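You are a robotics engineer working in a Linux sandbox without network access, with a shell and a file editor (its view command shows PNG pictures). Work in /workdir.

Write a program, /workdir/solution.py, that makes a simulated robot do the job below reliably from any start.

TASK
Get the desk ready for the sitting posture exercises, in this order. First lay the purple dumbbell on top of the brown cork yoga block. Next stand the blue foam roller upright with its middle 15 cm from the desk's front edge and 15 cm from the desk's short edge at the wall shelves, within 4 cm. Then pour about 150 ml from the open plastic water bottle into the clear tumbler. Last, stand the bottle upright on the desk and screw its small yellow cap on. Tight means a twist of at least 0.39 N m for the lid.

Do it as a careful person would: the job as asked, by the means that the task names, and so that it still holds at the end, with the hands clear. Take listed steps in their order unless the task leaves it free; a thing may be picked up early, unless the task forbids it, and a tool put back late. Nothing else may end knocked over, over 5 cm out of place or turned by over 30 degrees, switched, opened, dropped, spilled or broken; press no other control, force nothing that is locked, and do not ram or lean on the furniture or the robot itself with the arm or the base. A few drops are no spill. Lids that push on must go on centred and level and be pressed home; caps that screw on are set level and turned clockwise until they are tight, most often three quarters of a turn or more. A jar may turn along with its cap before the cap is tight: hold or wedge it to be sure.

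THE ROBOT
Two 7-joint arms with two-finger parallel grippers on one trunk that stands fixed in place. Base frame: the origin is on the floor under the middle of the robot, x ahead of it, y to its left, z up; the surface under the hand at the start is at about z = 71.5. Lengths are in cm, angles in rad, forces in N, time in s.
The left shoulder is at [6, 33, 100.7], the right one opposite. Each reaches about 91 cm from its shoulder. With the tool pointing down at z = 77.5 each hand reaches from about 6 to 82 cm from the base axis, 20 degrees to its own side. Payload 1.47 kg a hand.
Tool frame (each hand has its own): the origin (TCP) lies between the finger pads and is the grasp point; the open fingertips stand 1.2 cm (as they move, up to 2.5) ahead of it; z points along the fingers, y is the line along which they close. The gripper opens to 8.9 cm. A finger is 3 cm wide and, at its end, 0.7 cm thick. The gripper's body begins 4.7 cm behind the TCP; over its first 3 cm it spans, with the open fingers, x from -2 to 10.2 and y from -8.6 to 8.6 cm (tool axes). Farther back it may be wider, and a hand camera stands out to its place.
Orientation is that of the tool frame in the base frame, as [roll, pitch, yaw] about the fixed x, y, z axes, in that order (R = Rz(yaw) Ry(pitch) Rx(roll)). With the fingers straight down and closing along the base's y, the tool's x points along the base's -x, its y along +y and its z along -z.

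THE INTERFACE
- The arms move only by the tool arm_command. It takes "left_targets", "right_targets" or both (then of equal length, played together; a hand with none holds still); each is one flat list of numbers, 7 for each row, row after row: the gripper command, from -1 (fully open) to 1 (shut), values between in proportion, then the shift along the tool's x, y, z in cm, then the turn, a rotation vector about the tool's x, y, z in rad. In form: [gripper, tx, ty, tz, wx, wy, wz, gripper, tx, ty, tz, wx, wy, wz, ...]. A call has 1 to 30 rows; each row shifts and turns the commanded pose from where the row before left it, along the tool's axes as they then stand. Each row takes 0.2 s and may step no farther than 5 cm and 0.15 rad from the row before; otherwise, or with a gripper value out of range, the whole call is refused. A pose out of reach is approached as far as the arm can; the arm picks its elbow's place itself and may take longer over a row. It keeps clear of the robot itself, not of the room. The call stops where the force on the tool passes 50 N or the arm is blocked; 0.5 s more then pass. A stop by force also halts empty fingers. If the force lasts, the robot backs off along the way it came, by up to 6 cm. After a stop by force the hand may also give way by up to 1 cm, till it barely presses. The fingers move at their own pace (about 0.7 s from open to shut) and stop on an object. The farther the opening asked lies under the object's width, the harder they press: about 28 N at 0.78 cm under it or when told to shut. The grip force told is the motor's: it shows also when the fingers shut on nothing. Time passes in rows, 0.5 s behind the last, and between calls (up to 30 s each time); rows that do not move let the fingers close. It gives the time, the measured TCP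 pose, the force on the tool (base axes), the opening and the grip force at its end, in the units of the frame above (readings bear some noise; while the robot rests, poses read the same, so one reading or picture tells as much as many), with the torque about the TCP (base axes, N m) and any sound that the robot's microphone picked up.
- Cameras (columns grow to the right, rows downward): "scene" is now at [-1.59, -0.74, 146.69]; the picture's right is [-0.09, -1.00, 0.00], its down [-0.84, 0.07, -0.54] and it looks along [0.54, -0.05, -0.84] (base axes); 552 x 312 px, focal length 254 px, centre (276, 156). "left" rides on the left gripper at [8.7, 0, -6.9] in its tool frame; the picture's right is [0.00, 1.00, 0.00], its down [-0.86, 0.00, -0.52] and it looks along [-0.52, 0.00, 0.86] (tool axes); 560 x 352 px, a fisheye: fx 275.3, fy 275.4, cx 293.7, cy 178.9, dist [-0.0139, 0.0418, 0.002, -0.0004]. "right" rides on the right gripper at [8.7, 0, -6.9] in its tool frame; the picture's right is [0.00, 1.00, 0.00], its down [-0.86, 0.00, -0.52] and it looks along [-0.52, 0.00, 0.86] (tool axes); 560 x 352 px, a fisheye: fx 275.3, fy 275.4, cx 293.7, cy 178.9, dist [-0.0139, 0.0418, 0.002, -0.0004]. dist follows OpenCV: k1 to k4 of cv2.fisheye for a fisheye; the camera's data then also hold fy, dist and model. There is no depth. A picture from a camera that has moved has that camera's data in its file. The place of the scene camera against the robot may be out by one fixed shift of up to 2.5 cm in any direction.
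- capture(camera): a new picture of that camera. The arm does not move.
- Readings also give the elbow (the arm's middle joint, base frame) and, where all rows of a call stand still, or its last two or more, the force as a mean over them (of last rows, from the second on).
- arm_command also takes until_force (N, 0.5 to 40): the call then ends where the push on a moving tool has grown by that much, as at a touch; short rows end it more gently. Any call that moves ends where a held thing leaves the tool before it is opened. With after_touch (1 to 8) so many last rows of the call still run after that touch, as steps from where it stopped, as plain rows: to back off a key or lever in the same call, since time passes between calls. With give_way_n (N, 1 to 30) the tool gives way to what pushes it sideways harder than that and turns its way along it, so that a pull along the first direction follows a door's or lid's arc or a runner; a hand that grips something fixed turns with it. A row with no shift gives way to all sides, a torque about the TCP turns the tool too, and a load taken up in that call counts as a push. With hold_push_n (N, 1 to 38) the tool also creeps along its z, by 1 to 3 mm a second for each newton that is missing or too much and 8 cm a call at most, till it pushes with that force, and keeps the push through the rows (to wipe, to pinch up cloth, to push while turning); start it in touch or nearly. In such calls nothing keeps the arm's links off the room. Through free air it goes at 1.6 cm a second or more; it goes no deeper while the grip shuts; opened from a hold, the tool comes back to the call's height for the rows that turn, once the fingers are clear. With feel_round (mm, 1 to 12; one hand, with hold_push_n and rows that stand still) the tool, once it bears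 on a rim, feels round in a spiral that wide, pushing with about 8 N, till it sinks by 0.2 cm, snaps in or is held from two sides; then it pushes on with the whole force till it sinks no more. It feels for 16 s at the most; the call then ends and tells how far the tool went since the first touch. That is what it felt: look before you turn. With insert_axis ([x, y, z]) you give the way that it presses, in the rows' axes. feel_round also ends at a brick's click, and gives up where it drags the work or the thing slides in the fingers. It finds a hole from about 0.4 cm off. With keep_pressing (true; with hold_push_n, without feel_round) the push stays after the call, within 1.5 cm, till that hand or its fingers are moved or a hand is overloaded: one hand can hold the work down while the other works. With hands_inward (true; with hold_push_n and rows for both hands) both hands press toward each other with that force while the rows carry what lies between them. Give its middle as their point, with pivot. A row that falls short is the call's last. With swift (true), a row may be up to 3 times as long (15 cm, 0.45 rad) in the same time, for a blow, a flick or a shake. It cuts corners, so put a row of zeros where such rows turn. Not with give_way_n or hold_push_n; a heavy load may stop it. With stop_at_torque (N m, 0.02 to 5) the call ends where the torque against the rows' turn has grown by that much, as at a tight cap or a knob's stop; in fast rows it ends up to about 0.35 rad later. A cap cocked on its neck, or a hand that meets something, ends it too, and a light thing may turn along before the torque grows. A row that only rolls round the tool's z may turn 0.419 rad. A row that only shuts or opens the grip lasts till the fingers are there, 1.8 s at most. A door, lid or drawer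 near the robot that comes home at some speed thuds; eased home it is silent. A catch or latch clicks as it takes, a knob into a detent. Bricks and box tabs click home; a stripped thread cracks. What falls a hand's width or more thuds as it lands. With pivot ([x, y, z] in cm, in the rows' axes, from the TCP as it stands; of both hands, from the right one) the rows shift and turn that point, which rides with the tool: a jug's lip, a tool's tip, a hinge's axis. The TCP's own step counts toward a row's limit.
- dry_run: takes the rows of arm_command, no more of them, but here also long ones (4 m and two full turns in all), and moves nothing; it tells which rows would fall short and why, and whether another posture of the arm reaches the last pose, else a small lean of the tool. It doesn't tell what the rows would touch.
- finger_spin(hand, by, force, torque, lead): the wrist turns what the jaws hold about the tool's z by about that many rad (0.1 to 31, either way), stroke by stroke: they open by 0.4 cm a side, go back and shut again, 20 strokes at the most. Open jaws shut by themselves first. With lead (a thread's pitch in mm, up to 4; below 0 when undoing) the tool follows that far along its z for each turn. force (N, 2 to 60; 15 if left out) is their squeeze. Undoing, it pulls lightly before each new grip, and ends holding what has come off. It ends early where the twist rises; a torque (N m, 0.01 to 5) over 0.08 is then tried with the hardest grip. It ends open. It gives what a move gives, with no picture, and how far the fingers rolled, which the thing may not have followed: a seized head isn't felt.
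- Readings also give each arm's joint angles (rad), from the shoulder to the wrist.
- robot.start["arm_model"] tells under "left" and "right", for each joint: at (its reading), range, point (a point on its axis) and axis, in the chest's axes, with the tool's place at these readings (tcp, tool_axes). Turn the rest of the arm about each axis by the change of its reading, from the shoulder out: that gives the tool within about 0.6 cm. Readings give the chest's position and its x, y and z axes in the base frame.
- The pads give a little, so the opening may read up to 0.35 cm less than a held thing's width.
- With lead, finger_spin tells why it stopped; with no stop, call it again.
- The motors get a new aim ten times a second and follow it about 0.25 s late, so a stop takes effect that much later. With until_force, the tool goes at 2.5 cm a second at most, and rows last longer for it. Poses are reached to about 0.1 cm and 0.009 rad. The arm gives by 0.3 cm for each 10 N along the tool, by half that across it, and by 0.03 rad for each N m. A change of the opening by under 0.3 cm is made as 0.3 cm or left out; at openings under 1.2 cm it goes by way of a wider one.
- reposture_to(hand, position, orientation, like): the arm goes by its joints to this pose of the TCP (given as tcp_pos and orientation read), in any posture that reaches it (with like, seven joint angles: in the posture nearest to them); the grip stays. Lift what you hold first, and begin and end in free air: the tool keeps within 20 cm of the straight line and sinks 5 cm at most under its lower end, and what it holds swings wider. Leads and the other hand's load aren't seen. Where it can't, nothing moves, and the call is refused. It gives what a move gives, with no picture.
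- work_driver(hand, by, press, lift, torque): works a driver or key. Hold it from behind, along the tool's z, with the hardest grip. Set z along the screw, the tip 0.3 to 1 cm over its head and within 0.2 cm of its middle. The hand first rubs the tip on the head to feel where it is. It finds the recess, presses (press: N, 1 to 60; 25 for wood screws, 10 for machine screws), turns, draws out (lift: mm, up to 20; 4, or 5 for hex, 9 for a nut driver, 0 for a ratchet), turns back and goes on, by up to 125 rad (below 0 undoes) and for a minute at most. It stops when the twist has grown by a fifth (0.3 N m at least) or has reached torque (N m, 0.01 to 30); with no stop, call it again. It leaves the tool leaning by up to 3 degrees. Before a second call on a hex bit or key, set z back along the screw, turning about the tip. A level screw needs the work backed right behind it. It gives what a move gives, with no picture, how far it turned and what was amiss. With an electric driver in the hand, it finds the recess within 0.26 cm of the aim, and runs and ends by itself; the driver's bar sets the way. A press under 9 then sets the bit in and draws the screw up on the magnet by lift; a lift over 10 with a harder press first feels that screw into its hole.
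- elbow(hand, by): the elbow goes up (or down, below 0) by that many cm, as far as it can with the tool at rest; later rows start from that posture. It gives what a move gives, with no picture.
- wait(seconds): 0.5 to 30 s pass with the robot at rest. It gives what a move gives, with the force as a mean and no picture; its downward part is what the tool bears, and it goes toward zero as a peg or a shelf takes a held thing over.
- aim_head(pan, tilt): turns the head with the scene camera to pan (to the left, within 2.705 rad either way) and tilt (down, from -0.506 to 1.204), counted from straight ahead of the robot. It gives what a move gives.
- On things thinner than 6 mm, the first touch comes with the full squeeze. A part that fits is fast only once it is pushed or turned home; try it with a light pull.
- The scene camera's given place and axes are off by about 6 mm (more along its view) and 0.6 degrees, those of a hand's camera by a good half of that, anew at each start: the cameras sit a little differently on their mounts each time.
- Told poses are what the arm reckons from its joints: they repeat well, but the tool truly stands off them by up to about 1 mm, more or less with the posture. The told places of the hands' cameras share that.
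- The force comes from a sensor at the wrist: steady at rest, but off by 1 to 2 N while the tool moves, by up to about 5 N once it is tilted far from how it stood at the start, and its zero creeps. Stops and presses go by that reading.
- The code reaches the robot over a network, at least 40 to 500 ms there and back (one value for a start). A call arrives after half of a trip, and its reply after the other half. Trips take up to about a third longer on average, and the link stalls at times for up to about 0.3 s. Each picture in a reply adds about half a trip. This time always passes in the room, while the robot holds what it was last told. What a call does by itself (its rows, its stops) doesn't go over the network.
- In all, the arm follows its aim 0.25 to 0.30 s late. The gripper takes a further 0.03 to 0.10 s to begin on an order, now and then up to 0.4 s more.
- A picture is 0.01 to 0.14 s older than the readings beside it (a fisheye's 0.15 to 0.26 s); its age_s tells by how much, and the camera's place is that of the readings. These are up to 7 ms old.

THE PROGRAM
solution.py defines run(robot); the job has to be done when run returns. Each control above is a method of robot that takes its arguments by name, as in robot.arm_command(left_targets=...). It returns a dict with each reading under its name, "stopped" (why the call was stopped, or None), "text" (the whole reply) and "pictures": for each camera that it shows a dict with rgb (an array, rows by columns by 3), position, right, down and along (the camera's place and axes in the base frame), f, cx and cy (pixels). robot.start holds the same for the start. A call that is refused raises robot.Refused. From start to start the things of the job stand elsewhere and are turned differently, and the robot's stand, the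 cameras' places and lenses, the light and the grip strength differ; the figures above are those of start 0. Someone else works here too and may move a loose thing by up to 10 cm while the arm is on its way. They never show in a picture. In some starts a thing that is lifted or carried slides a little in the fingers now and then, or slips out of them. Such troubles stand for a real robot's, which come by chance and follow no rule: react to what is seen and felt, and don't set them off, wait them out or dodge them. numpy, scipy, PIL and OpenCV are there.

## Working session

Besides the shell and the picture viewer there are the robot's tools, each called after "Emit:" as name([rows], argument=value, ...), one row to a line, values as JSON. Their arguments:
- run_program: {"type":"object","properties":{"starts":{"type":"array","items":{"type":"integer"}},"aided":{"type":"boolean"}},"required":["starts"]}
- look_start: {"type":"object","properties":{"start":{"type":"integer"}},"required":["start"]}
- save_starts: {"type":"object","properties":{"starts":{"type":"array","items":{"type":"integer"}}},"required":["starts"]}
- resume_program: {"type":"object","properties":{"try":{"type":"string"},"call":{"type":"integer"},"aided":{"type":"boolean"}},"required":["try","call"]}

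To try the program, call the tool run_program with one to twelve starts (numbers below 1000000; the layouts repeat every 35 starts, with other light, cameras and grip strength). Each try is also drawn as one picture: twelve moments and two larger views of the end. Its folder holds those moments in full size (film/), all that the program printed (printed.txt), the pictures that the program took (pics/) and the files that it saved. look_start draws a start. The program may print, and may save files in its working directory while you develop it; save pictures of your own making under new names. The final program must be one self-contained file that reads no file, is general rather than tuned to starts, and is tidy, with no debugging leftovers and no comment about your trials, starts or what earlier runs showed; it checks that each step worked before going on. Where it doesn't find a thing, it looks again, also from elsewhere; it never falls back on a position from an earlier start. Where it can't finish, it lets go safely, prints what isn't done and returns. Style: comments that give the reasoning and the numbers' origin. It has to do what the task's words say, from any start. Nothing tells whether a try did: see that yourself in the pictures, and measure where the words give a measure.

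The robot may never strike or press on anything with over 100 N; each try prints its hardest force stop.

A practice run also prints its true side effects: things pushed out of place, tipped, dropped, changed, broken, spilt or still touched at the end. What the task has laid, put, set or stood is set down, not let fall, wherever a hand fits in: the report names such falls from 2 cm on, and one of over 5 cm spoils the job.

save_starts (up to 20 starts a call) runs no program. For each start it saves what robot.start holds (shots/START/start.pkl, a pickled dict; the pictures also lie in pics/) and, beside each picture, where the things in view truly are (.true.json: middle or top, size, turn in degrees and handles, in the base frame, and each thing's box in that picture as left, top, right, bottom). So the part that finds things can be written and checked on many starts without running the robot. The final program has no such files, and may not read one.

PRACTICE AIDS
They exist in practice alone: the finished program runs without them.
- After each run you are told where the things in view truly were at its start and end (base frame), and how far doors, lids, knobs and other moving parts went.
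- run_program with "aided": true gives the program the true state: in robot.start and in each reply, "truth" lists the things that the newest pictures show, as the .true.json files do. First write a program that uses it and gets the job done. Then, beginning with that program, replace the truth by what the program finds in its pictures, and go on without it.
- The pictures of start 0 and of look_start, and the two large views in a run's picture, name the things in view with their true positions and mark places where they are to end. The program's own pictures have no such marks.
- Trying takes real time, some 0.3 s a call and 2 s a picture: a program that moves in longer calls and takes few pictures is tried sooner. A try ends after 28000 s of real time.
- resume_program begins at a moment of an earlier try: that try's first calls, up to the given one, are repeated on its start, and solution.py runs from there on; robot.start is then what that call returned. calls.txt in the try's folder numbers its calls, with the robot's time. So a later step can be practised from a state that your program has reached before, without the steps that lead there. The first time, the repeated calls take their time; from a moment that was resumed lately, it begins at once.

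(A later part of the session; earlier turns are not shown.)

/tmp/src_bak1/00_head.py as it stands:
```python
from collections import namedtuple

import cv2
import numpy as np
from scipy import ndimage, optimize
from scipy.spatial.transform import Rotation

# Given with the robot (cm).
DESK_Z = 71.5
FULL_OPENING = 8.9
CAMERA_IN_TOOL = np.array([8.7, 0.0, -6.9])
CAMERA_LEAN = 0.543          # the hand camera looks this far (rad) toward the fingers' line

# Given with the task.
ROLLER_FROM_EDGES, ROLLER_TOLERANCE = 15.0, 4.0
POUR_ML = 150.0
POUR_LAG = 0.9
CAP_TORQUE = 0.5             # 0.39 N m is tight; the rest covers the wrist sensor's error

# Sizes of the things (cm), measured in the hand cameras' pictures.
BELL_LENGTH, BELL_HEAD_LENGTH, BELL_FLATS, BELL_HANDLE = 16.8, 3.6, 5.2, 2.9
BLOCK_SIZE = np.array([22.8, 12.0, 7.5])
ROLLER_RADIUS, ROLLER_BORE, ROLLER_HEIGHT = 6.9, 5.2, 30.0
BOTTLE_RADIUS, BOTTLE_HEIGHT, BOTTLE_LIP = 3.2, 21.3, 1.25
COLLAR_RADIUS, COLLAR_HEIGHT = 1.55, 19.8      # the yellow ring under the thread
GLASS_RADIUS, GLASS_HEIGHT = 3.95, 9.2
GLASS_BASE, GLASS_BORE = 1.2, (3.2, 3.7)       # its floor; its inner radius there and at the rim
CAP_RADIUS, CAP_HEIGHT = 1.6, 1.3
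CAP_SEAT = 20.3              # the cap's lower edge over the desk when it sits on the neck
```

```bash
cd /workdir; ls; ls runs | tail -15; cat dev/build.py; grep 'flow None' runs/034*/say.txt; wc -l src/*
```

```text
dev
pics
runs
shots
solution.py
src
start0
tmp
033_start1022
033_start1024
033_start1031
033_start28
033_start30
033_start33
034_start1003
034_start1022
034_start1101
034_start1102
034_start1103
034_start1104
034_start1105
034_start1106
034_start1107
import glob,sys
def build(skip=()):
    return '\n\n'.join(open(f).read() for f in sorted(glob.glob('/workdir/src/*.py')) if not any(k in f for k in skip))
if __name__=='__main__':
    open(sys.argv[1] if len(sys.argv)>1 else '/workdir/dev/job.py','w').write(build())
runs/034_start1003/say.txt:[212] tilt 89.0 ml 142 flow None level [4.74 0.28] # 51
runs/034_start1022/say.txt:[229] tilt 90.1 ml 148 flow None level [4.86 0.48] # 58
runs/034_start1101/say.txt:[274] tilt 89.2 ml 142 flow None level [4.74 0.44] # 63
runs/034_start1102/say.txt:[190] tilt 86.1 ml 145 flow None level [4.78 0.39] # 76
runs/034_start1103/say.txt:[268] tilt 89.0 ml 143 flow None level [4.74 0.45] # 60
runs/034_start1104/say.txt:[209] tilt 88.6 ml 139 flow None level [4.62 0.29] # 54
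runs/034_start1104/say.txt:[216] tilt 88.0 ml 151 flow None level [4.9  0.29] # 60
runs/034_start1105/say.txt:[190] tilt 87.6 ml 150 flow None level [4.9 0.4] # 57
runs/034_start1106/say.txt:[205] tilt 86.7 ml 139 flow None level [4.62 0.62] # 57
runs/034_start1106/say.txt:[212] tilt 86.0 ml 148 flow None level [4.82 0.62] # 62
runs/034_start1107/say.txt:[180] tilt 88.4 ml 150 flow None level [4.94 0.47] # 58
    32 src/00_head.py
    81 src/10_geometry.py
   196 src/20_arm.py
   194 src/30_plan.py
    91 src/40_rig.py
    88 src/50_view.py
   387 src/55_find.py
    53 src/60_room.py
   437 src/65_motions.py
   663 src/70_job.py
  2222 total
```

```bash
cd /workdir; cat src/00_head.py src/10_geometry.py src/20_arm.py src/30_plan.py
```

```text
from collections import namedtuple
from contextlib import contextmanager

import cv2
import numpy as np
from scipy import ndimage, optimize
from scipy.spatial.transform import Rotation

# Given with the robot (cm).
DESK_Z = 71.5
FULL_OPENING = 8.9
CAMERA_IN_TOOL = np.array([8.7, 0.0, -6.9])
CAMERA_LEAN = 0.543          # the hand camera looks this far (rad) toward the fingers' line

# Given with the task.
ROLLER_FROM_EDGES, ROLLER_TOLERANCE = 15.0, 4.0
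POUR_ML = 150.0
CAP_TORQUE = 0.5             # 0.39 N m is tight; the rest covers the wrist sensor's error

# Sizes of the things (cm), measured in the hand cameras' pictures.
BELL_LENGTH, BELL_HEAD_LENGTH, BELL_FLATS, BELL_HANDLE = 16.8, 3.6, 5.2, 2.9
BLOCK_SIZE = np.array([22.8, 12.0, 7.5])
ROLLER_RADIUS, ROLLER_BORE, ROLLER_HEIGHT = 6.9, 5.2, 30.0
BOTTLE_RADIUS, BOTTLE_HEIGHT, BOTTLE_LIP = 3.2, 21.3, 1.25
COLLAR_RADIUS, COLLAR_HEIGHT = 1.55, 20.05     # the yellow ring under the thread
GLASS_RADIUS, GLASS_HEIGHT = 3.95, 9.2
GLASS_BASE, GLASS_BORE = 1.2, (3.2, 3.7)       # its floor; its inner radius there and at the rim
CAP_RADIUS, CAP_HEIGHT = 1.6, 1.3
CAP_SINK = 0.65              # how far the cap goes down over the lip before it is turned

GLASS_ML_PER_CM = 40.5       # the bottle's loss of weight against the rise in the tumbler
POUR_LAG = 0.9               # s that water still runs after a picture: its age, the link, the arm's delay
# ----------------------------------------------------------------------------
# Geometry helpers. All of them work on single values and on stacks.
# ----------------------------------------------------------------------------

UP = np.array([0.0, 0.0, 1.0])


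    """This attempt at a step failed; a fresh one may work."""


class Trouble(Exception):
    """The job cannot go on; the message says why."""


def norm(v):
    return np.linalg.norm(v, axis=-1)


def unit(v):
    v = np.asarray(v, float)
    return v / np.maximum(norm(v), 1e-12)[..., None]


def point(xy, z):
    xy = np.asarray(xy, float)[..., :2]
    shape = np.broadcast_shapes(xy.shape[:-1], np.shape(z))
    return np.concatenate([np.broadcast_to(xy, shape + (2,)),
                           np.broadcast_to(z, shape)[..., None]], -1)


def heading(angle):
    """Level unit vector at that angle from the base's x."""
    return np.stack([np.cos(angle), np.sin(angle), np.zeros_like(angle, float)], -1)


def wrap(angle, period=2 * np.pi):
    return (angle + period / 2) % period - period / 2


def turn(vector):
    """Rotation matrix of a rotation vector."""
    vector = np.asarray(vector, float)
    flat = Rotation.from_rotvec(vector.reshape(-1, 3).copy())
    return flat.as_matrix().reshape(vector.shape + (3,))


def turn_about(axis, angle):
    return turn(np.asarray(axis, float) * np.asarray(angle, float)[..., None])


def turn_between(a, b):
    """Rotation vector, in base axes, that takes orientation a to b."""
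    m = b @ np.swapaxes(a, -1, -2)
    skew = np.stack([m[..., 2, 1] - m[..., 1, 2], m[..., 0, 2] - m[..., 2, 0],
                     m[..., 1, 0] - m[..., 0, 1]], -1)
    angle = np.arctan2(norm(skew), np.trace(m, axis1=-2, axis2=-1) - 1)
    return unit(skew + 1e-12 * UP) * angle[..., None]


def apply(matrix, vector):
    return (matrix @ np.asarray(vector, float)[..., None])[..., 0]


def tool_frame(z, x):
    """Orientation with the fingers along z and the camera's side toward x."""
    z, x = np.broadcast_arrays(unit(z), np.asarray(x, float))
    x = unit(x - z * np.sum(x * z, -1, keepdims=True))
    return np.stack([x, np.cross(z, x), z], -1)


def fingers_down(angle):
    return tool_frame(-UP, heading(angle))


def chain_of_balls(a, b, radius_a, radius_b, count):
    return np.linspace([*a, radius_a], [*b, radius_b], count)


def ring(centre, radius, count=48):
    return centre + radius * heading(np.arange(count) * 2 * np.pi / count)
# ----------------------------------------------------------------------------
# The arms' kinematics and shape. The controller does not know the room, so
# every motion is played through on this model first.
# ----------------------------------------------------------------------------

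# Balls (x, y, z, radius) that cover the right arm, link by link, from the
# shoulder with all joints at zero (stretched upward); the left arm is its
# mirror image. Fitted to the arms' outlines in the cameras' pictures.
LINK_BALLS = [
    chain_of_balls((0, 0, -22), (0, 0, 0), 5.2, 5.5, 4),
    np.array([(0, 9, 0, 5.2), (0, 9, 10, 5.2), (0, 1, 12, 5.2), (0, 0, 21, 4.8)]),
    np.array([(0, 1, 27, 5.5), (5.2, 0, 29.3, 5.5)]),
    np.vstack([chain_of_balls((5.2, -8, 29.3), (-1.5, -8, 38), 4.5, 4.5, 3),
               chain_of_balls((-2.5, -1, 37), (-2.5, 0, 49), 5.0, 4.5, 4)]),
    chain_of_balls((-2.5, -1, 52), (-2.5, -7, 63.5), 4.4, 4.0, 4),
    np.array([(-2.5, 0.5, 63.5, 4.7), (-6.3, 0, 64.5, 4.7), (-10.1, 0, 64, 4.6),
              (-10.1, 0, 68, 4.4), (-10.1, 0, 72, 4.0)]),
]
LINK_SLACK = 1.2     # error of these balls and of the foreseen elbow, cm
HAND_SLACK = 0.4     # the hand's place is known much better
BASE, LINK, BODY, FINGER, LOAD = range(5)      # kinds of balls


def tip_reach(opening):
    """Fingertips ahead of the TCP: 1.2 cm open, 2.5 cm shut, on an arc between."""
    return 2.5 - 1.3 * (opening / FULL_OPENING) ** 2.6


def hand_balls(opening):
    """Balls in tool axes: the gripper's body with its camera, and its fingers."""
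    body = [(8.7, 0, -7, 2.3), (5.5, 0, -10, 1.8), (-4, 0, -10.5, 2.4), (0, 0, -6.7, 2.2)]
    fingers = []
    for side in (-1, 1):
        half, tip = side * opening / 2, tip_reach(opening)
        body += [(0, side * 1.5, -13.5, 3.9), (0, side * 2.2, -10, 3.5), (0, side * 2.5, -6.7, 2.2),
                 (0, half + side * 2.6, tip - 7.6, 1.8)]
        fingers += [(0, half + side * 1.2, tip - 4.6, 1.6), (0, half + side * 0.3, tip - 2.3, 1.4),
                    (0.9, half + side * 0.3, tip - 0.6, 0.7), (-0.9, half + side * 0.3, tip - 0.6, 0.7)]
    return np.array(body), np.array(fingers)


class Arm:
    def __init__(self, name, start):
        self.name = name
        self.side = 1 if name == "left" else -1
        model = start["arm_model"][name]
        chest, axes = np.array(start["chest position"]), np.array(start["chest axes"])
        self.low, self.high = np.array(model["range"]).T
        self.points = np.array(model["point"]) @ axes + chest
        self.axes = unit(np.array(model["axis"]) @ axes)
        # Turn the told model back to where all joints read zero.
        r, t = self.links(-np.array([model["at"]]))
        self.points, self.axes = apply(r[0], self.points) + t[0], apply(r[0], self.axes)
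        self.tcp = r[0, 6] @ (np.array(model["tcp"]) @ axes + chest) + t[0, 6]
        tool = np.array(model["tool_axes"]) @ axes
        self.tool = r[0, 6] @ tool_frame(tool[2], tool[0])
        self.shoulder = self.points[0]
        balls = np.vstack(LINK_BALLS)
        self.ball_link = np.repeat(np.arange(6), [len(b) for b in LINK_BALLS])
        self.ball_centre = self.shoulder + balls[:, :3] * [1, -self.side, 1]
        self.ball_radius = balls[:, 3] + LINK_SLACK

    def links(self, q):
        """Rotation and shift of each link for the postures q (n by 7)."""
        r, t = np.empty((len(q), 7, 3, 3)), np.empty((len(q), 7, 3))
        so_far, shift = np.eye(3), np.zeros(3)
        for i in range(7):
            k = np.cross(np.eye(3), self.axes[i])
            angle = q[:, i, None, None]
            own = np.eye(3) + np.sin(angle) * k + (1 - np.cos(angle)) * (k @ k)
            shift = shift + apply(so_far, self.points[i] - own @ self.points[i])
            so_far = so_far @ own
            r[:, i], t[:, i] = so_far, shift
        return r, t

    def pose(self, q):
        r, t = self.links(q)
        return r[:, 6] @ self.tcp + t[:, 6], r[:, 6] @ self.tool

    def follow(self, q, place, frame, rounds=2):
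        """Least joint motion toward the poses, which is how the controller
        picks the elbow. Also gives the miss, with 1 rad counted as 30 cm."""
        for done in range(rounds + 1):
            r, t = self.links(q)
            tcp = r[:, 6] @ self.tcp + t[:, 6]
            miss = np.hstack([place - tcp, 30 * turn_between(r[:, 6] @ self.tool, frame)])
            if done == rounds:
                return q, norm(miss)
            axes, pivots = apply(r, self.axes), apply(r, self.points) + t
            jt = np.concatenate([np.cross(axes, tcp[:, None] - pivots), 30 * axes], -1)
            step = apply(jt, np.linalg.solve(np.swapaxes(jt, 1, 2) @ jt + 0.3 * np.eye(6),
                                             miss[..., None])[..., 0])
            step /= np.maximum(1, np.abs(step).max(1, keepdims=True) / 0.5)
            q = np.clip(q + step, self.low + 0.08, self.high - 0.08)

    def guess(self, place, frame, rng):
        """A rough posture for each pose, with a random swivel of elbow and wrist."""
        n = len(place)
        wrist = place - 24.7 * frame[:, :, 2] - self.shoulder
        swivel = rng.uniform(-1.3, 1.3, n)
        return np.stack([-self.side * np.arctan2(wrist[:, 1], wrist[:, 0]) - swivel,
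                         np.clip(norm(wrist) / 45 - 0.4, 0.3, 1.3) * rng.choice([-1, 1], n), swivel,
                         np.clip(3.3 - norm(wrist) / 28, 0.6, 2.7), rng.uniform(-2.8, 2.8, n),
                         rng.uniform(0.0, 1.8, n), rng.uniform(-2.5, 2.5, n)], -1)

    def spare(self, q):
        """How far each posture is from the nearest joint limit."""
        return np.minimum(q - self.low, self.high - q).min(1)

    def balls(self, q, opening, load=None):
        """Centres (n by m by 3), radii and kinds of the balls round arm, hand and load."""
        r, t = self.links(q)
        body, fingers = hand_balls(opening)
        hand = np.vstack([body, fingers])
        kinds = ([BASE if link < 2 else LINK for link in self.ball_link]
                 + [BODY] * len(body) + [FINGER] * len(fingers))
        radii = np.concatenate([self.ball_radius, hand[:, 3] + HAND_SLACK])
        in_tool = np.broadcast_to(hand[:, :3], (len(q), len(hand), 3))
        if load is not None:
            load = np.broadcast_to(load, (len(q),) + load.shape[-2:])
            in_tool = np.concatenate([in_tool, load[..., :3]], 1)
            radii = np.concatenate([radii, load[0, :, 3] + HAND_SLACK])
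            kinds += [LOAD] * load.shape[1]
        tcp, frame = r[:, 6] @ self.tcp + t[:, 6], r[:, 6] @ self.tool
        centres = np.concatenate([apply(r[:, self.ball_link], self.ball_centre) + t[:, self.ball_link],
                                  tcp[:, None] + in_tool @ np.swapaxes(frame, 1, 2)], 1)
        return centres.astype(np.float32), radii.astype(np.float32), np.array(kinds)


class Post:
    """An upright cylinder that stands on the floor."""

    def __init__(self, xy, radius, top):
        self.x, self.y, self.radius, self.top = float(xy[0]), float(xy[1]), radius, top

    def distance(self, p):
        out = np.hypot(p[..., 0] - self.x, p[..., 1] - self.y) - self.radius
        return outside_distance(out, p[..., 2] - self.top)


class Box:
    def __init__(self, centre, size, yaw=0.0):
        self.centre, self.half = np.float32(centre), np.float32(size) / 2
        self.frame = np.float32(turn(UP * yaw))

    @classmethod
    def spanning(cls, low, high):
        return cls((np.array(low) + high) / 2, np.array(high) - low)

    def distance(self, p):
        out = np.abs((p - self.centre) @ self.frame) - self.half
        return outside_distance(outside_distance(out[..., 0], out[..., 1]), out[..., 2])


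class Balls:
    def __init__(self, centres, radii):
        self.centres, self.radii = centres, radii

    @classmethod
    def round(cls, arm, q, opening, load=None):
        centres, radii, _ = arm.balls(np.reshape(q, (1, 7)), opening, load)
        return cls(centres[0], radii)

    @classmethod
    def joined(cls, many):
        """One set for all, without the balls that stick out by less than 0.7 cm."""
        kept = many[0]
        for balls in many[1:]:
            new = kept.distance(balls.centres) + balls.radii > 0.7
            kept = cls(np.vstack([kept.centres, balls.centres[new]]), np.hstack([kept.radii, balls.radii[new]]))
        return kept

    def distance(self, p):
        flat, least = np.float32(p).reshape(-1, 3), []
        for part in np.array_split(flat, len(flat) // 2000 + 1):
            square = (part * part).sum(1)[:, None] - 2 * part @ self.centres.T + (self.centres ** 2).sum(1)
            least.append((np.sqrt(np.maximum(square, 0)) - self.radii).min(1))
        return np.concatenate(least).reshape(p.shape[:-1])


def outside_distance(a, b):
    return np.hypot(np.maximum(a, 0), np.maximum(b, 0)) + np.minimum(np.maximum(a, b), 0)


def clearance(arm, q, opening, obstacles, load=None, touch=()):
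    """Least gap for each posture. Fingers and load may meet what touch names."""
    centres, radii, kinds = arm.balls(q, opening, load)
    least = np.full(len(q), 99.0)
    for name, obstacle in obstacles.items():
        # The base and upper arm reach nothing but the other arm.
        use = ((kinds != BASE) | isinstance(obstacle, Balls)) & ((kinds < FINGER) | (name not in touch))
        least = np.minimum(least, (obstacle.distance(centres[:, use]) - radii[use]).min(1))
    # The hand against its own arm's base and upper arm.
    near, far = kinds == BASE, (kinds >= BODY) | (np.arange(len(kinds)) >= np.sum(arm.ball_link < 4))
    own = norm(centres[:, near, None] - centres[:, None, far]) - radii[near, None] - radii[far]
    return np.minimum(least, own.min((1, 2)) + 1.0)
# ----------------------------------------------------------------------------
# Rehearsing motions on the model.
# ----------------------------------------------------------------------------

ROOMY = 2.5          # more clearance than this earns nothing more, cm

# A straight move of the tool to a pose. load: balls round the held thing, in
# tool axes. touch: what fingers and load may meet. ignore: what is no obstacle.
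Step = namedtuple("Step", "place frame opening load touch ignore", defaults=(None, (), ()))


class Rehearsal:
    """Plays steps for many alternatives at once. Each keeps its least
    clearance; one that is out of reach or runs into something drops out.
    Without obstacles it is the replay of a chosen way, and leaves a trail."""

    def __init__(self, arm, q, obstacles, alive=True):
        self.arm, self.obstacles, self.q = arm, obstacles, q.copy()
        self.alive = np.ones(len(q), bool) & alive
        self.gap = np.full(len(q), ROOMY)
        self.spare = np.full(len(q), 0.4)
        self.travel = np.zeros(len(q))
        self.trail = []          # each step's name and the balls that it sweeps

    def play(self, name, step):
        n, live = len(self.q), np.flatnonzero(self.alive)
        if not len(live):
            return
        obstacles = {thing: o for thing, o in self.obstacles.items() if thing not in step.ignore}
        place, frame = np.zeros((n, 3)), np.tile(np.eye(3), (n, 1, 1))
        place[live], frame[live] = self.arm.pose(self.q[live])
        shift, spin = step.place - place, turn_between(frame, step.frame)
        count = int(max(norm(shift[live]).max() / 3.5, norm(spin[live]).max() / 0.17)) + 1
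        for share in np.arange(1, count + 1) / count:
            q, miss = self.arm.follow(self.q[live], place[live] + share * shift[live],
                                      turn(share * spin[live]) @ frame[live])
            load = step.load if step.load is None or step.load.ndim == 2 else step.load[live]
            stride = np.abs(q - self.q[live]).max(1)
            self.q[live] = q
            if not self.obstacles:
                self.trail.append((name, Balls.round(self.arm, q, step.opening, load)))
                continue
            gap = clearance(self.arm, q, step.opening, obstacles, load, step.touch)
            self.travel[live] += stride
            self.gap[live] = np.minimum(self.gap[live], gap)
            self.spare[live] = np.minimum(self.spare[live], self.arm.spare(q))
            # A long stride of a joint for a short step of the tool means a singular posture.
            self.alive[live] = (miss < 0.08) & (gap > -1.5) & (stride < 0.5) & (self.spare[live] > 0.1)
            live = np.flatnonzero(self.alive)
            if not len(live):
                break

    def cost(self):
        """Touching counts most, then a joint near its limit, then joint travel."""
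        cost = (2.0 * (ROOMY - self.gap) + 20 * np.maximum(0.3 - self.gap, 0)
                + 12 * (0.4 - self.spare) + 0.25 * self.travel)
        return np.where(self.alive, cost, np.inf)


class Motion:
    """A family of ways to do one thing with one hand. A subclass gives the
    spans of its free choices, its steps for any choices and what it prefers."""

    spans = {}
    in_hand = ()         # the choices that a grip fixes
    closing_in = ("grasp",)      # the steps after "near" that bring the fingers round the thing
    snug = None          # opening for a second, deeper grip at the step "deep"
    samples, tries = 3000, 600       # alternatives drawn by plan and by adapt
    least_gap = -0.4     # the balls have that much slack even on the hand

    def __init__(self, arm, room):
        self.arm, self.hand, self.room = arm, arm.name, room
        self.cost, self.gap = np.inf, -np.inf
        self.low, self.high = np.array(list(self.spans.values()), float).T
        self.choice = self.posture = None

    def steps(self, c):
        raise NotImplementedError

    def dislike(self, c):
        return 0.0

    def named(self, choices):
        return dict(zip(self.spans, choices.T))

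    def pose(self, name):
        step = self.steps(self.named(self.choice[None]))[name]
        return np.reshape(step.place, 3), np.reshape(step.frame, (3, 3))

    def rehearse(self, choices, q, obstacles, begin=None, alive=True):
        steps = self.steps(self.named(choices))
        rehearsal = Rehearsal(self.arm, q, obstacles, alive)
        for name in list(steps)[list(steps).index(begin) if begin else 0:]:
            rehearsal.play(name, steps[name])
        return rehearsal

    def draw(self, n, rng):
        """Choices from the whole spans; half of them keep nearer to zero."""
        choices = rng.uniform(self.low, self.high, (n, len(self.low)))
        return choices * np.where(rng.random((n, 1)) < 0.5, rng.random(choices.shape), 1)

    def vary(self, choices, share, rng):
        return np.clip(choices + share * (self.high - self.low) * rng.normal(size=choices.shape),
                       self.low, self.high)

    def plan(self, q_now, obstacles, rng):
        """Picks the choices and the posture to begin in: a wide draw, then
        rounds of variations on the best. An earlier call's result stays if it was better."""
        choices, q = self.draw(self.samples, rng), None
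        for share in (0.1, 0.06, 0.03, None):
            first = next(iter(self.steps(self.named(choices)).values()))
            place = np.broadcast_to(first.place, (len(choices), 3))
            frame = np.broadcast_to(first.frame, (len(choices), 3, 3))
            q, miss = self.arm.follow(self.arm.guess(place, frame, rng) if q is None else q, place, frame, 16)
            rehearsal = self.rehearse(choices, q, obstacles, alive=miss < 0.1)
            # With the upper arm upright two joints share an axis, and reposture_to may split them otherwise.
            cost = (rehearsal.cost() + self.dislike(self.named(choices))
                    + 0.4 * norm(q - q_now) + 10 * np.maximum(0.25 - np.abs(q[:, 1]), 0))
            best = np.argsort(cost)[:min(20, np.isfinite(cost).sum())]
            if not len(best):
                return
            if share:
                more = np.repeat(best, 400 // len(best))
                choices = np.vstack([choices[best], self.vary(choices[more], share, rng)])
                q = np.vstack([q[best], q[more] + rng.normal(0, 2 * share, (len(more), 7))])
        if cost[best[0]] < self.cost:
            self.choice, self.posture = choices[best[0]], q[best[0]]
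            self.cost, self.gap = cost[best[0]], rehearsal.gap[best[0]]

    def adapt(self, q_now, obstacles, rng, begin=None, keep=()):
        """Plans the steps from begin on for the arm as it stands, with the
        choices in keep unchanged. Tells whether there is a way."""
        free = np.array([name not in keep for name in self.spans])
        known = self.choice is not None
        old = self.choice if known else np.zeros(len(free))
        for n in (1, self.tries):
            choices = np.vstack([old, self.vary(np.tile(old, (n // 2, 1)), 0.06, rng), self.draw(n // 2, rng)])
            choices = np.where(free, choices, old)
            rehearsal = self.rehearse(choices, np.tile(q_now, (len(choices), 1)), obstacles, begin)
            cost = rehearsal.cost() + self.dislike(self.named(choices))
            best = np.argmin(cost)
            good = np.isfinite(cost[best]) and rehearsal.gap[best] > (1.0 if n == 1 else self.least_gap)
            if good and (known or n > 1):
                self.choice = choices[best]
                return True
        return False

    def last_posture(self):
        return self.rehearse(self.choice[None], self.posture[None], {}).q[0]

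    def swept(self, begin=None):
        """The space that the planned way needs, from the end of step begin on."""
        names, balls = zip(*self.rehearse(self.choice[None], self.posture[None], {}).trail)
        return Balls.joined(balls[max(i for i, name in enumerate(names) if name == begin) if begin else 0:])


def joint_route(arm, start, goal, opening, obstacles, rng, direct=True):
    """Postures from start to goal between which the joints may go straight.
    Random trees grow from both ends until they meet; the longer that takes,
    the less clearance they ask for, down to 1 cm."""
    ends = clearance(arm, np.array([start, goal]), opening, obstacles)

    def is_clear(a, b):
        a, b = np.broadcast_arrays(a, b)
        shares = np.linspace(0, 1, int(np.abs(b - a).max() / 0.08) + 3)[:, None, None]
        q = a + shares * (b - a)
        gap = clearance(arm, q.reshape(-1, 7), opening, obstacles).reshape(len(shares), -1)
        # Close to its ends the route cannot have more room than they have.
        return (gap >= np.minimum(wanted, np.minimum(ends[0] - 0.4 + 4 * np.abs(q - start).max(-1),
                                                     ends[1] - 0.4 + 4 * np.abs(q - goal).max(-1)))).all(0)

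    if ends[1] < -1.0:
        return None
    trees = [[[start]], [[goal]]]        # each branch lists its postures from the root on
    for wanted in np.linspace(ROOMY, 1.0, 30):
        a, b = (np.array([branch[-1] for branch in tree]) for tree in trees)
        apart = norm(a[:, None] - b) * rng.uniform(1, 1.5, (len(a), len(b)))
        i, j = np.unravel_index(np.argsort(apart, None)[:40], apart.shape)
        meet = np.flatnonzero(is_clear(a[i], b[j]) & (direct | (i + j > 0)))
        if len(meet):
            rest, route = (trees[0][i[meet[0]]] + trees[1][j[meet[0]]][::-1])[1:], [start]
            while rest:      # leave out what a straight move can pass by
                reach = is_clear(route[-1], np.array(rest))
                reach[-1] &= direct or len(route) > 1
                skip = max(np.flatnonzero(reach), default=0)
                route, rest = route + [rest[skip]], rest[skip + 1:]
            return route[1:]
        for tree, tips in zip(trees, (a, b)):
            aims = start + rng.random((60, 1)) * (goal - start) + rng.normal(0, 1, (60, 7)) * rng.uniform(0.2, 1.3, (60, 1))
            nearest = np.argmin(norm(aims[:, None] - tips), 1)
            way = np.clip(aims, arm.low + 0.15, arm.high - 0.15) - tips[nearest]
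            new = tips[nearest] + way * np.minimum(1, rng.uniform(0.2, 0.9, 60) / np.abs(way).max(1))[:, None]
            tree += [tree[nearest[k]] + [new[k]] for k in np.flatnonzero(is_clear(tips[nearest], new))]
    return None
```

```bash
cd /workdir; cat src/40_rig.py src/50_view.py src/60_room.py
```

```text
# ----------------------------------------------------------------------------
# The robot's controls, in base-frame terms.
# ----------------------------------------------------------------------------


class Rig:
    def __init__(self, robot):
        self.robot, self.now = robot, robot.start
        self.arms = {hand: Arm(hand, robot.start) for hand in ("left", "right")}
        self.asked = {hand: self.width(hand) for hand in self.arms}

    def pose(self, hand):
        return (np.array(self.now[hand + "_tcp_pos"]),
                Rotation.from_euler("xyz", self.now[hand + "_orientation"]).as_matrix())

    def joints(self, hand):
        return np.array(self.now[hand + "_joint angles"])

    def width(self, hand):
        return self.now[hand + "_gripper_width"]

    def send(self, hand, rows, **options):
        """Plays rows of (shift, turn); gives why they stopped early, or None."""
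        grip = float(np.clip(1 - 2 * self.asked[hand] / FULL_OPENING, -1, 1))
        for i in range(0, len(rows), 30):
            flat = [float(x) for row in rows[i:i + 30] for x in (grip, *row)]
            self.now = self.robot.arm_command(**{hand + "_targets": flat}, **options)
            if self.now["stopped"]:
                return self.now["stopped"]
        return None

    def glide(self, hand, poses, step=3.5, spin=0.12, ease=True, **options):
        """Straight moves through the poses, in one call as far as it can."""
        place, frame = self.pose(hand)
        rows = []
        for to_place, to_frame in poses:
            shift, swing = to_place - place, turn_between(frame, to_frame)
            n = max(1, int(np.ceil(max(norm(shift) / step, norm(swing) / spin))))
            # Half-length rows at both ends keep the jerk on a held thing small.
            shares = np.ones(n) if not ease or n < 2 else np.r_[0.5, np.ones(n - 1), 0.5]
            for share in shares / n:
                rows.append((*(frame.T @ shift * share), *(frame.T @ swing * share)))
                frame = turn(swing * share) @ frame
            place, frame = to_place, to_frame
        return self.send(hand, rows, **options)

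    def move(self, hand, place, frame=None, **options):
        frame = self.pose(hand)[1] if frame is None else frame
        return self.glide(hand, [(np.asarray(place, float), frame)], **options)

    def shift(self, hand, by, **options):
        return self.move(hand, self.pose(hand)[0] + by, **options)

    def grip(self, hand, opening):
        self.asked[hand] = opening
        self.send(hand, [np.zeros(6)])
        return self.width(hand)

    def weigh(self, hand):
        """The upward force on the hand, as a mean at rest."""
        self.now = self.robot.wait(seconds=0.5)
        return self.now[hand + "_mean force"][2]

    def swing(self, hand, route):
        """Joint moves, in pieces so short that they keep to the rehearsed
        line. Tells whether the arm got there."""
        arm, q = self.arms[hand], self.joints(hand)
        for goal in route:
            pieces = int(np.ceil(np.abs(goal - q).max() / 0.9))
            for like in np.linspace(q, goal, pieces + 1)[1:]:
                place, frame = arm.pose(like[None])
                try:
                    self.now = self.robot.reposture_to(
                        hand=hand, position=place[0].tolist(), like=like.tolist(),
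                        orientation=Rotation.from_matrix(frame[0]).as_euler("xyz").tolist())
                except self.robot.Refused:
                    return False
                if self.now["stopped"]:
                    return False
            q = goal
        return True

    def screw(self, hand, by, torque):
        """Turns a cap (clockwise, if by is over 0) until it takes the torque.
        Gives the angle and whether it did. 2.7 mm is a PET bottle's pitch."""
        self.now = self.robot.finger_spin(hand=hand, by=by, force=15, torque=torque, lead=float(np.copysign(2.7, by)))
        self.asked[hand] = self.width(hand)
        return abs(self.now["fingers rolled"]), "rose to the torque" in (self.now["stopped"] or "")

    def picture(self, camera):
        return self.robot.capture(camera=camera)["pictures"][camera]
# ----------------------------------------------------------------------------
# Pictures.
# ----------------------------------------------------------------------------


def ramp(x, zero_at, one_at):
    return np.clip((x - zero_at) / (one_at - zero_at), 0, 1)


class View:
    """A hand camera's picture, its colours taken against the desk's and walls'
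    near-white so that exposure and colour cast drop out."""

    def __init__(self, picture, bodies):
        self.position = np.array(picture["position"], float)
        self.axes = np.array([picture["right"], picture["down"], picture["along"]], float)
        self.focal = np.array([picture["f"], picture["fy"]])
        self.centre = np.array([picture["cx"], picture["cy"]])
        self.lens = picture["dist"]
        rgb = cv2.GaussianBlur(np.float32(picture["rgb"]), (0, 0), 0.6) + 3
        red, green, blue = np.moveaxis(rgb / self.white(rgb), -1, 0)
        self.light = np.maximum(np.maximum(red, green), blue)
        self.redness, self.blueness = np.log(red / green), np.log(blue / green)
        self.saturation = np.hypot(self.redness, self.blueness)
        self.hue = np.degrees(np.arctan2(self.blueness, self.redness))
        self.open = self.past(bodies)

    @staticmethod
    def white(rgb):
        pixels = rgb[::4, ::4].reshape(-1, 3)
        pixels = pixels[(pixels.max(1) < 253) & (np.ptp(np.log(pixels), axis=1) < 0.35)]
        pixels = pixels[pixels.sum(1) >= np.percentile(pixels.sum(1), 50)]
        near = np.ptp(np.log(pixels / np.median(pixels, 0)), axis=1)
        return np.median(pixels[near <= np.percentile(near, 70)], 0).astype(np.float32)

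    def past(self, bodies):
        """1 where the lens draws a picture and none of the robot's balls is in the way."""
        height, width = self.light.shape
        rays = self.ray(np.stack(np.meshgrid(np.arange(1.5, width, 4), np.arange(1.5, height, 4)), -1))
        free = rays @ self.axes[2] > np.cos(1.12)
        for body in bodies:
            to, radii = body.centres - self.position, body.radii - HAND_SLACK
            others = norm(to) > radii + 2.0          # not the camera's own housing
            free &= (rays @ unit(to[others]).T < np.sqrt(1 - (radii[others] / norm(to[others])) ** 2)).all(-1)
        return cv2.resize(np.float32(free), (width, height), interpolation=cv2.INTER_NEAREST)

    def bend(self, angle):
        k, square = self.lens, angle * angle
        return angle * (1 + square * (k[0] + square * (k[1] + square * (k[2] + square * k[3]))))

    def pixel(self, p):
        local = (np.asarray(p, float) - self.position) @ self.axes.T
        angle = np.minimum(np.arctan2(norm(local[..., :2]), local[..., 2]), 1.6)
        return unit(local[..., :2]) * self.bend(angle)[..., None] * self.focal + self.centre

    def ray(self, pixel):
        flat = (np.asarray(pixel, float) - self.centre) / self.focal
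        table = np.linspace(0, 1.6, 800)
        angle = np.interp(norm(flat), self.bend(table), table)
        return point(unit(flat) * np.sin(angle)[..., None], np.cos(angle)) @ self.axes

    def sample(self, image, p):
        """The image's values where the points (rows by columns by 3) show; 0 outside it."""
        pixel = np.float32(self.pixel(p))
        return cv2.remap(np.float32(image), pixel[..., 0], pixel[..., 1], cv2.INTER_LINEAR)

    def colour(self, hue, spread, saturation):
        """0 to 1: near that hue (degrees), and more saturated than that."""
        return (ramp(np.abs(wrap(self.hue - hue, 360)), spread + 5, spread - 5)
                * ramp(self.saturation, 0.75 * saturation, 1.25 * saturation) * ramp(self.light, 0.15, 0.22))

    # Hues as measured on the things. The saturations are about half of theirs,
    # which puts a blurred outline in its right place.
    def purple(self):
        return self.colour(62, 25, 0.25)

    def blue(self):
        return self.colour(153, 25, 0.24)

    def cork(self):
        # The wooden floor has the same hue but is paler; the orange rug is stronger.
        return self.colour(-58, 11, 0.27) * ramp(self.saturation, 0.6, 0.5)

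    def label_blue(self):
        return self.colour(120, 20, 0.2)

    def yellow(self):
        return self.colour(-82, 15, 0.3)
# ----------------------------------------------------------------------------
# What stands where.
# ----------------------------------------------------------------------------

ROUND_THINGS = {"roller": (ROLLER_RADIUS, ROLLER_HEIGHT), "bottle": (BOTTLE_RADIUS, BOTTLE_HEIGHT),
                "tumbler": (GLASS_RADIUS, GLASS_HEIGHT), "cap": (CAP_RADIUS, CAP_HEIGHT)}


class Room:
    """The latest sighting of each thing: its x, y and turn."""

    def __init__(self):
        self.corner = None       # the desk's front edge (x) and its edge at the shelves (y)
        self.at = {}
        self.bell_floor = DESK_Z     # the level that the dumbbell lies on

    def roller_goal(self):
        return self.corner + (ROLLER_FROM_EDGES, -ROLLER_FROM_EDGES)

    def solid(self, name):
        at = self.at[name]
        if name == "dumbbell":
            return Box(point(at, self.bell_floor + BELL_FLATS / 2), (BELL_LENGTH, 5.9, BELL_FLATS), at[2])
        if name == "block":
            return Box(point(at, DESK_Z + BLOCK_SIZE[2] / 2), BLOCK_SIZE, at[2])
        radius, height = ROUND_THINGS[name]
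        return Post(at, radius, DESK_Z + height)

    def obstacles(self):
        robot = {"deck": Box.spanning((-20, -50, 0), (16, 50, 74.5)), "head": Post((-7, 0), 7, 165)}
        if self.corner is None:      # nothing is seen yet: stay near, and above the tallest thing
            return {**robot, "unseen things": Box.spanning((17, -200, 0), (200, 200, DESK_Z + ROLLER_HEIGHT + 1)),
                    "unseen furniture": Box.spanning((58, -200, 0), (200, 200, 300))}
        front, left = self.corner

        def zone(behind_front, right_of_left, top):
            return Box.spanning((front + behind_front, left - 150, 0),
                                (front + 200, left - right_of_left, DESK_Z + top))

        # The rear of the desk carries other equipment in rising rows; it and the
        # shelves are kept clear as whole zones, measured from the desk's corner.
        return {
            "desk": zone(0, 0, 0),
            "timer": zone(28, 51, 5.5),
            "low row": zone(31, 24, 7),
            "middle row": zone(40, 65, 13),
            "back row": zone(59, 48, 32),
            "pedal exerciser": zone(28, 110, 32),
            "shelves": Box.spanning((front + 45, left + 7, 0), (300, 300, 300)),
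            "wall cupboard": Box.spanning((front + 38, left - 5, DESK_Z + 59), (300, 300, 300)),
            **robot,
            **{name: self.solid(name) for name in self.at},
        }
```

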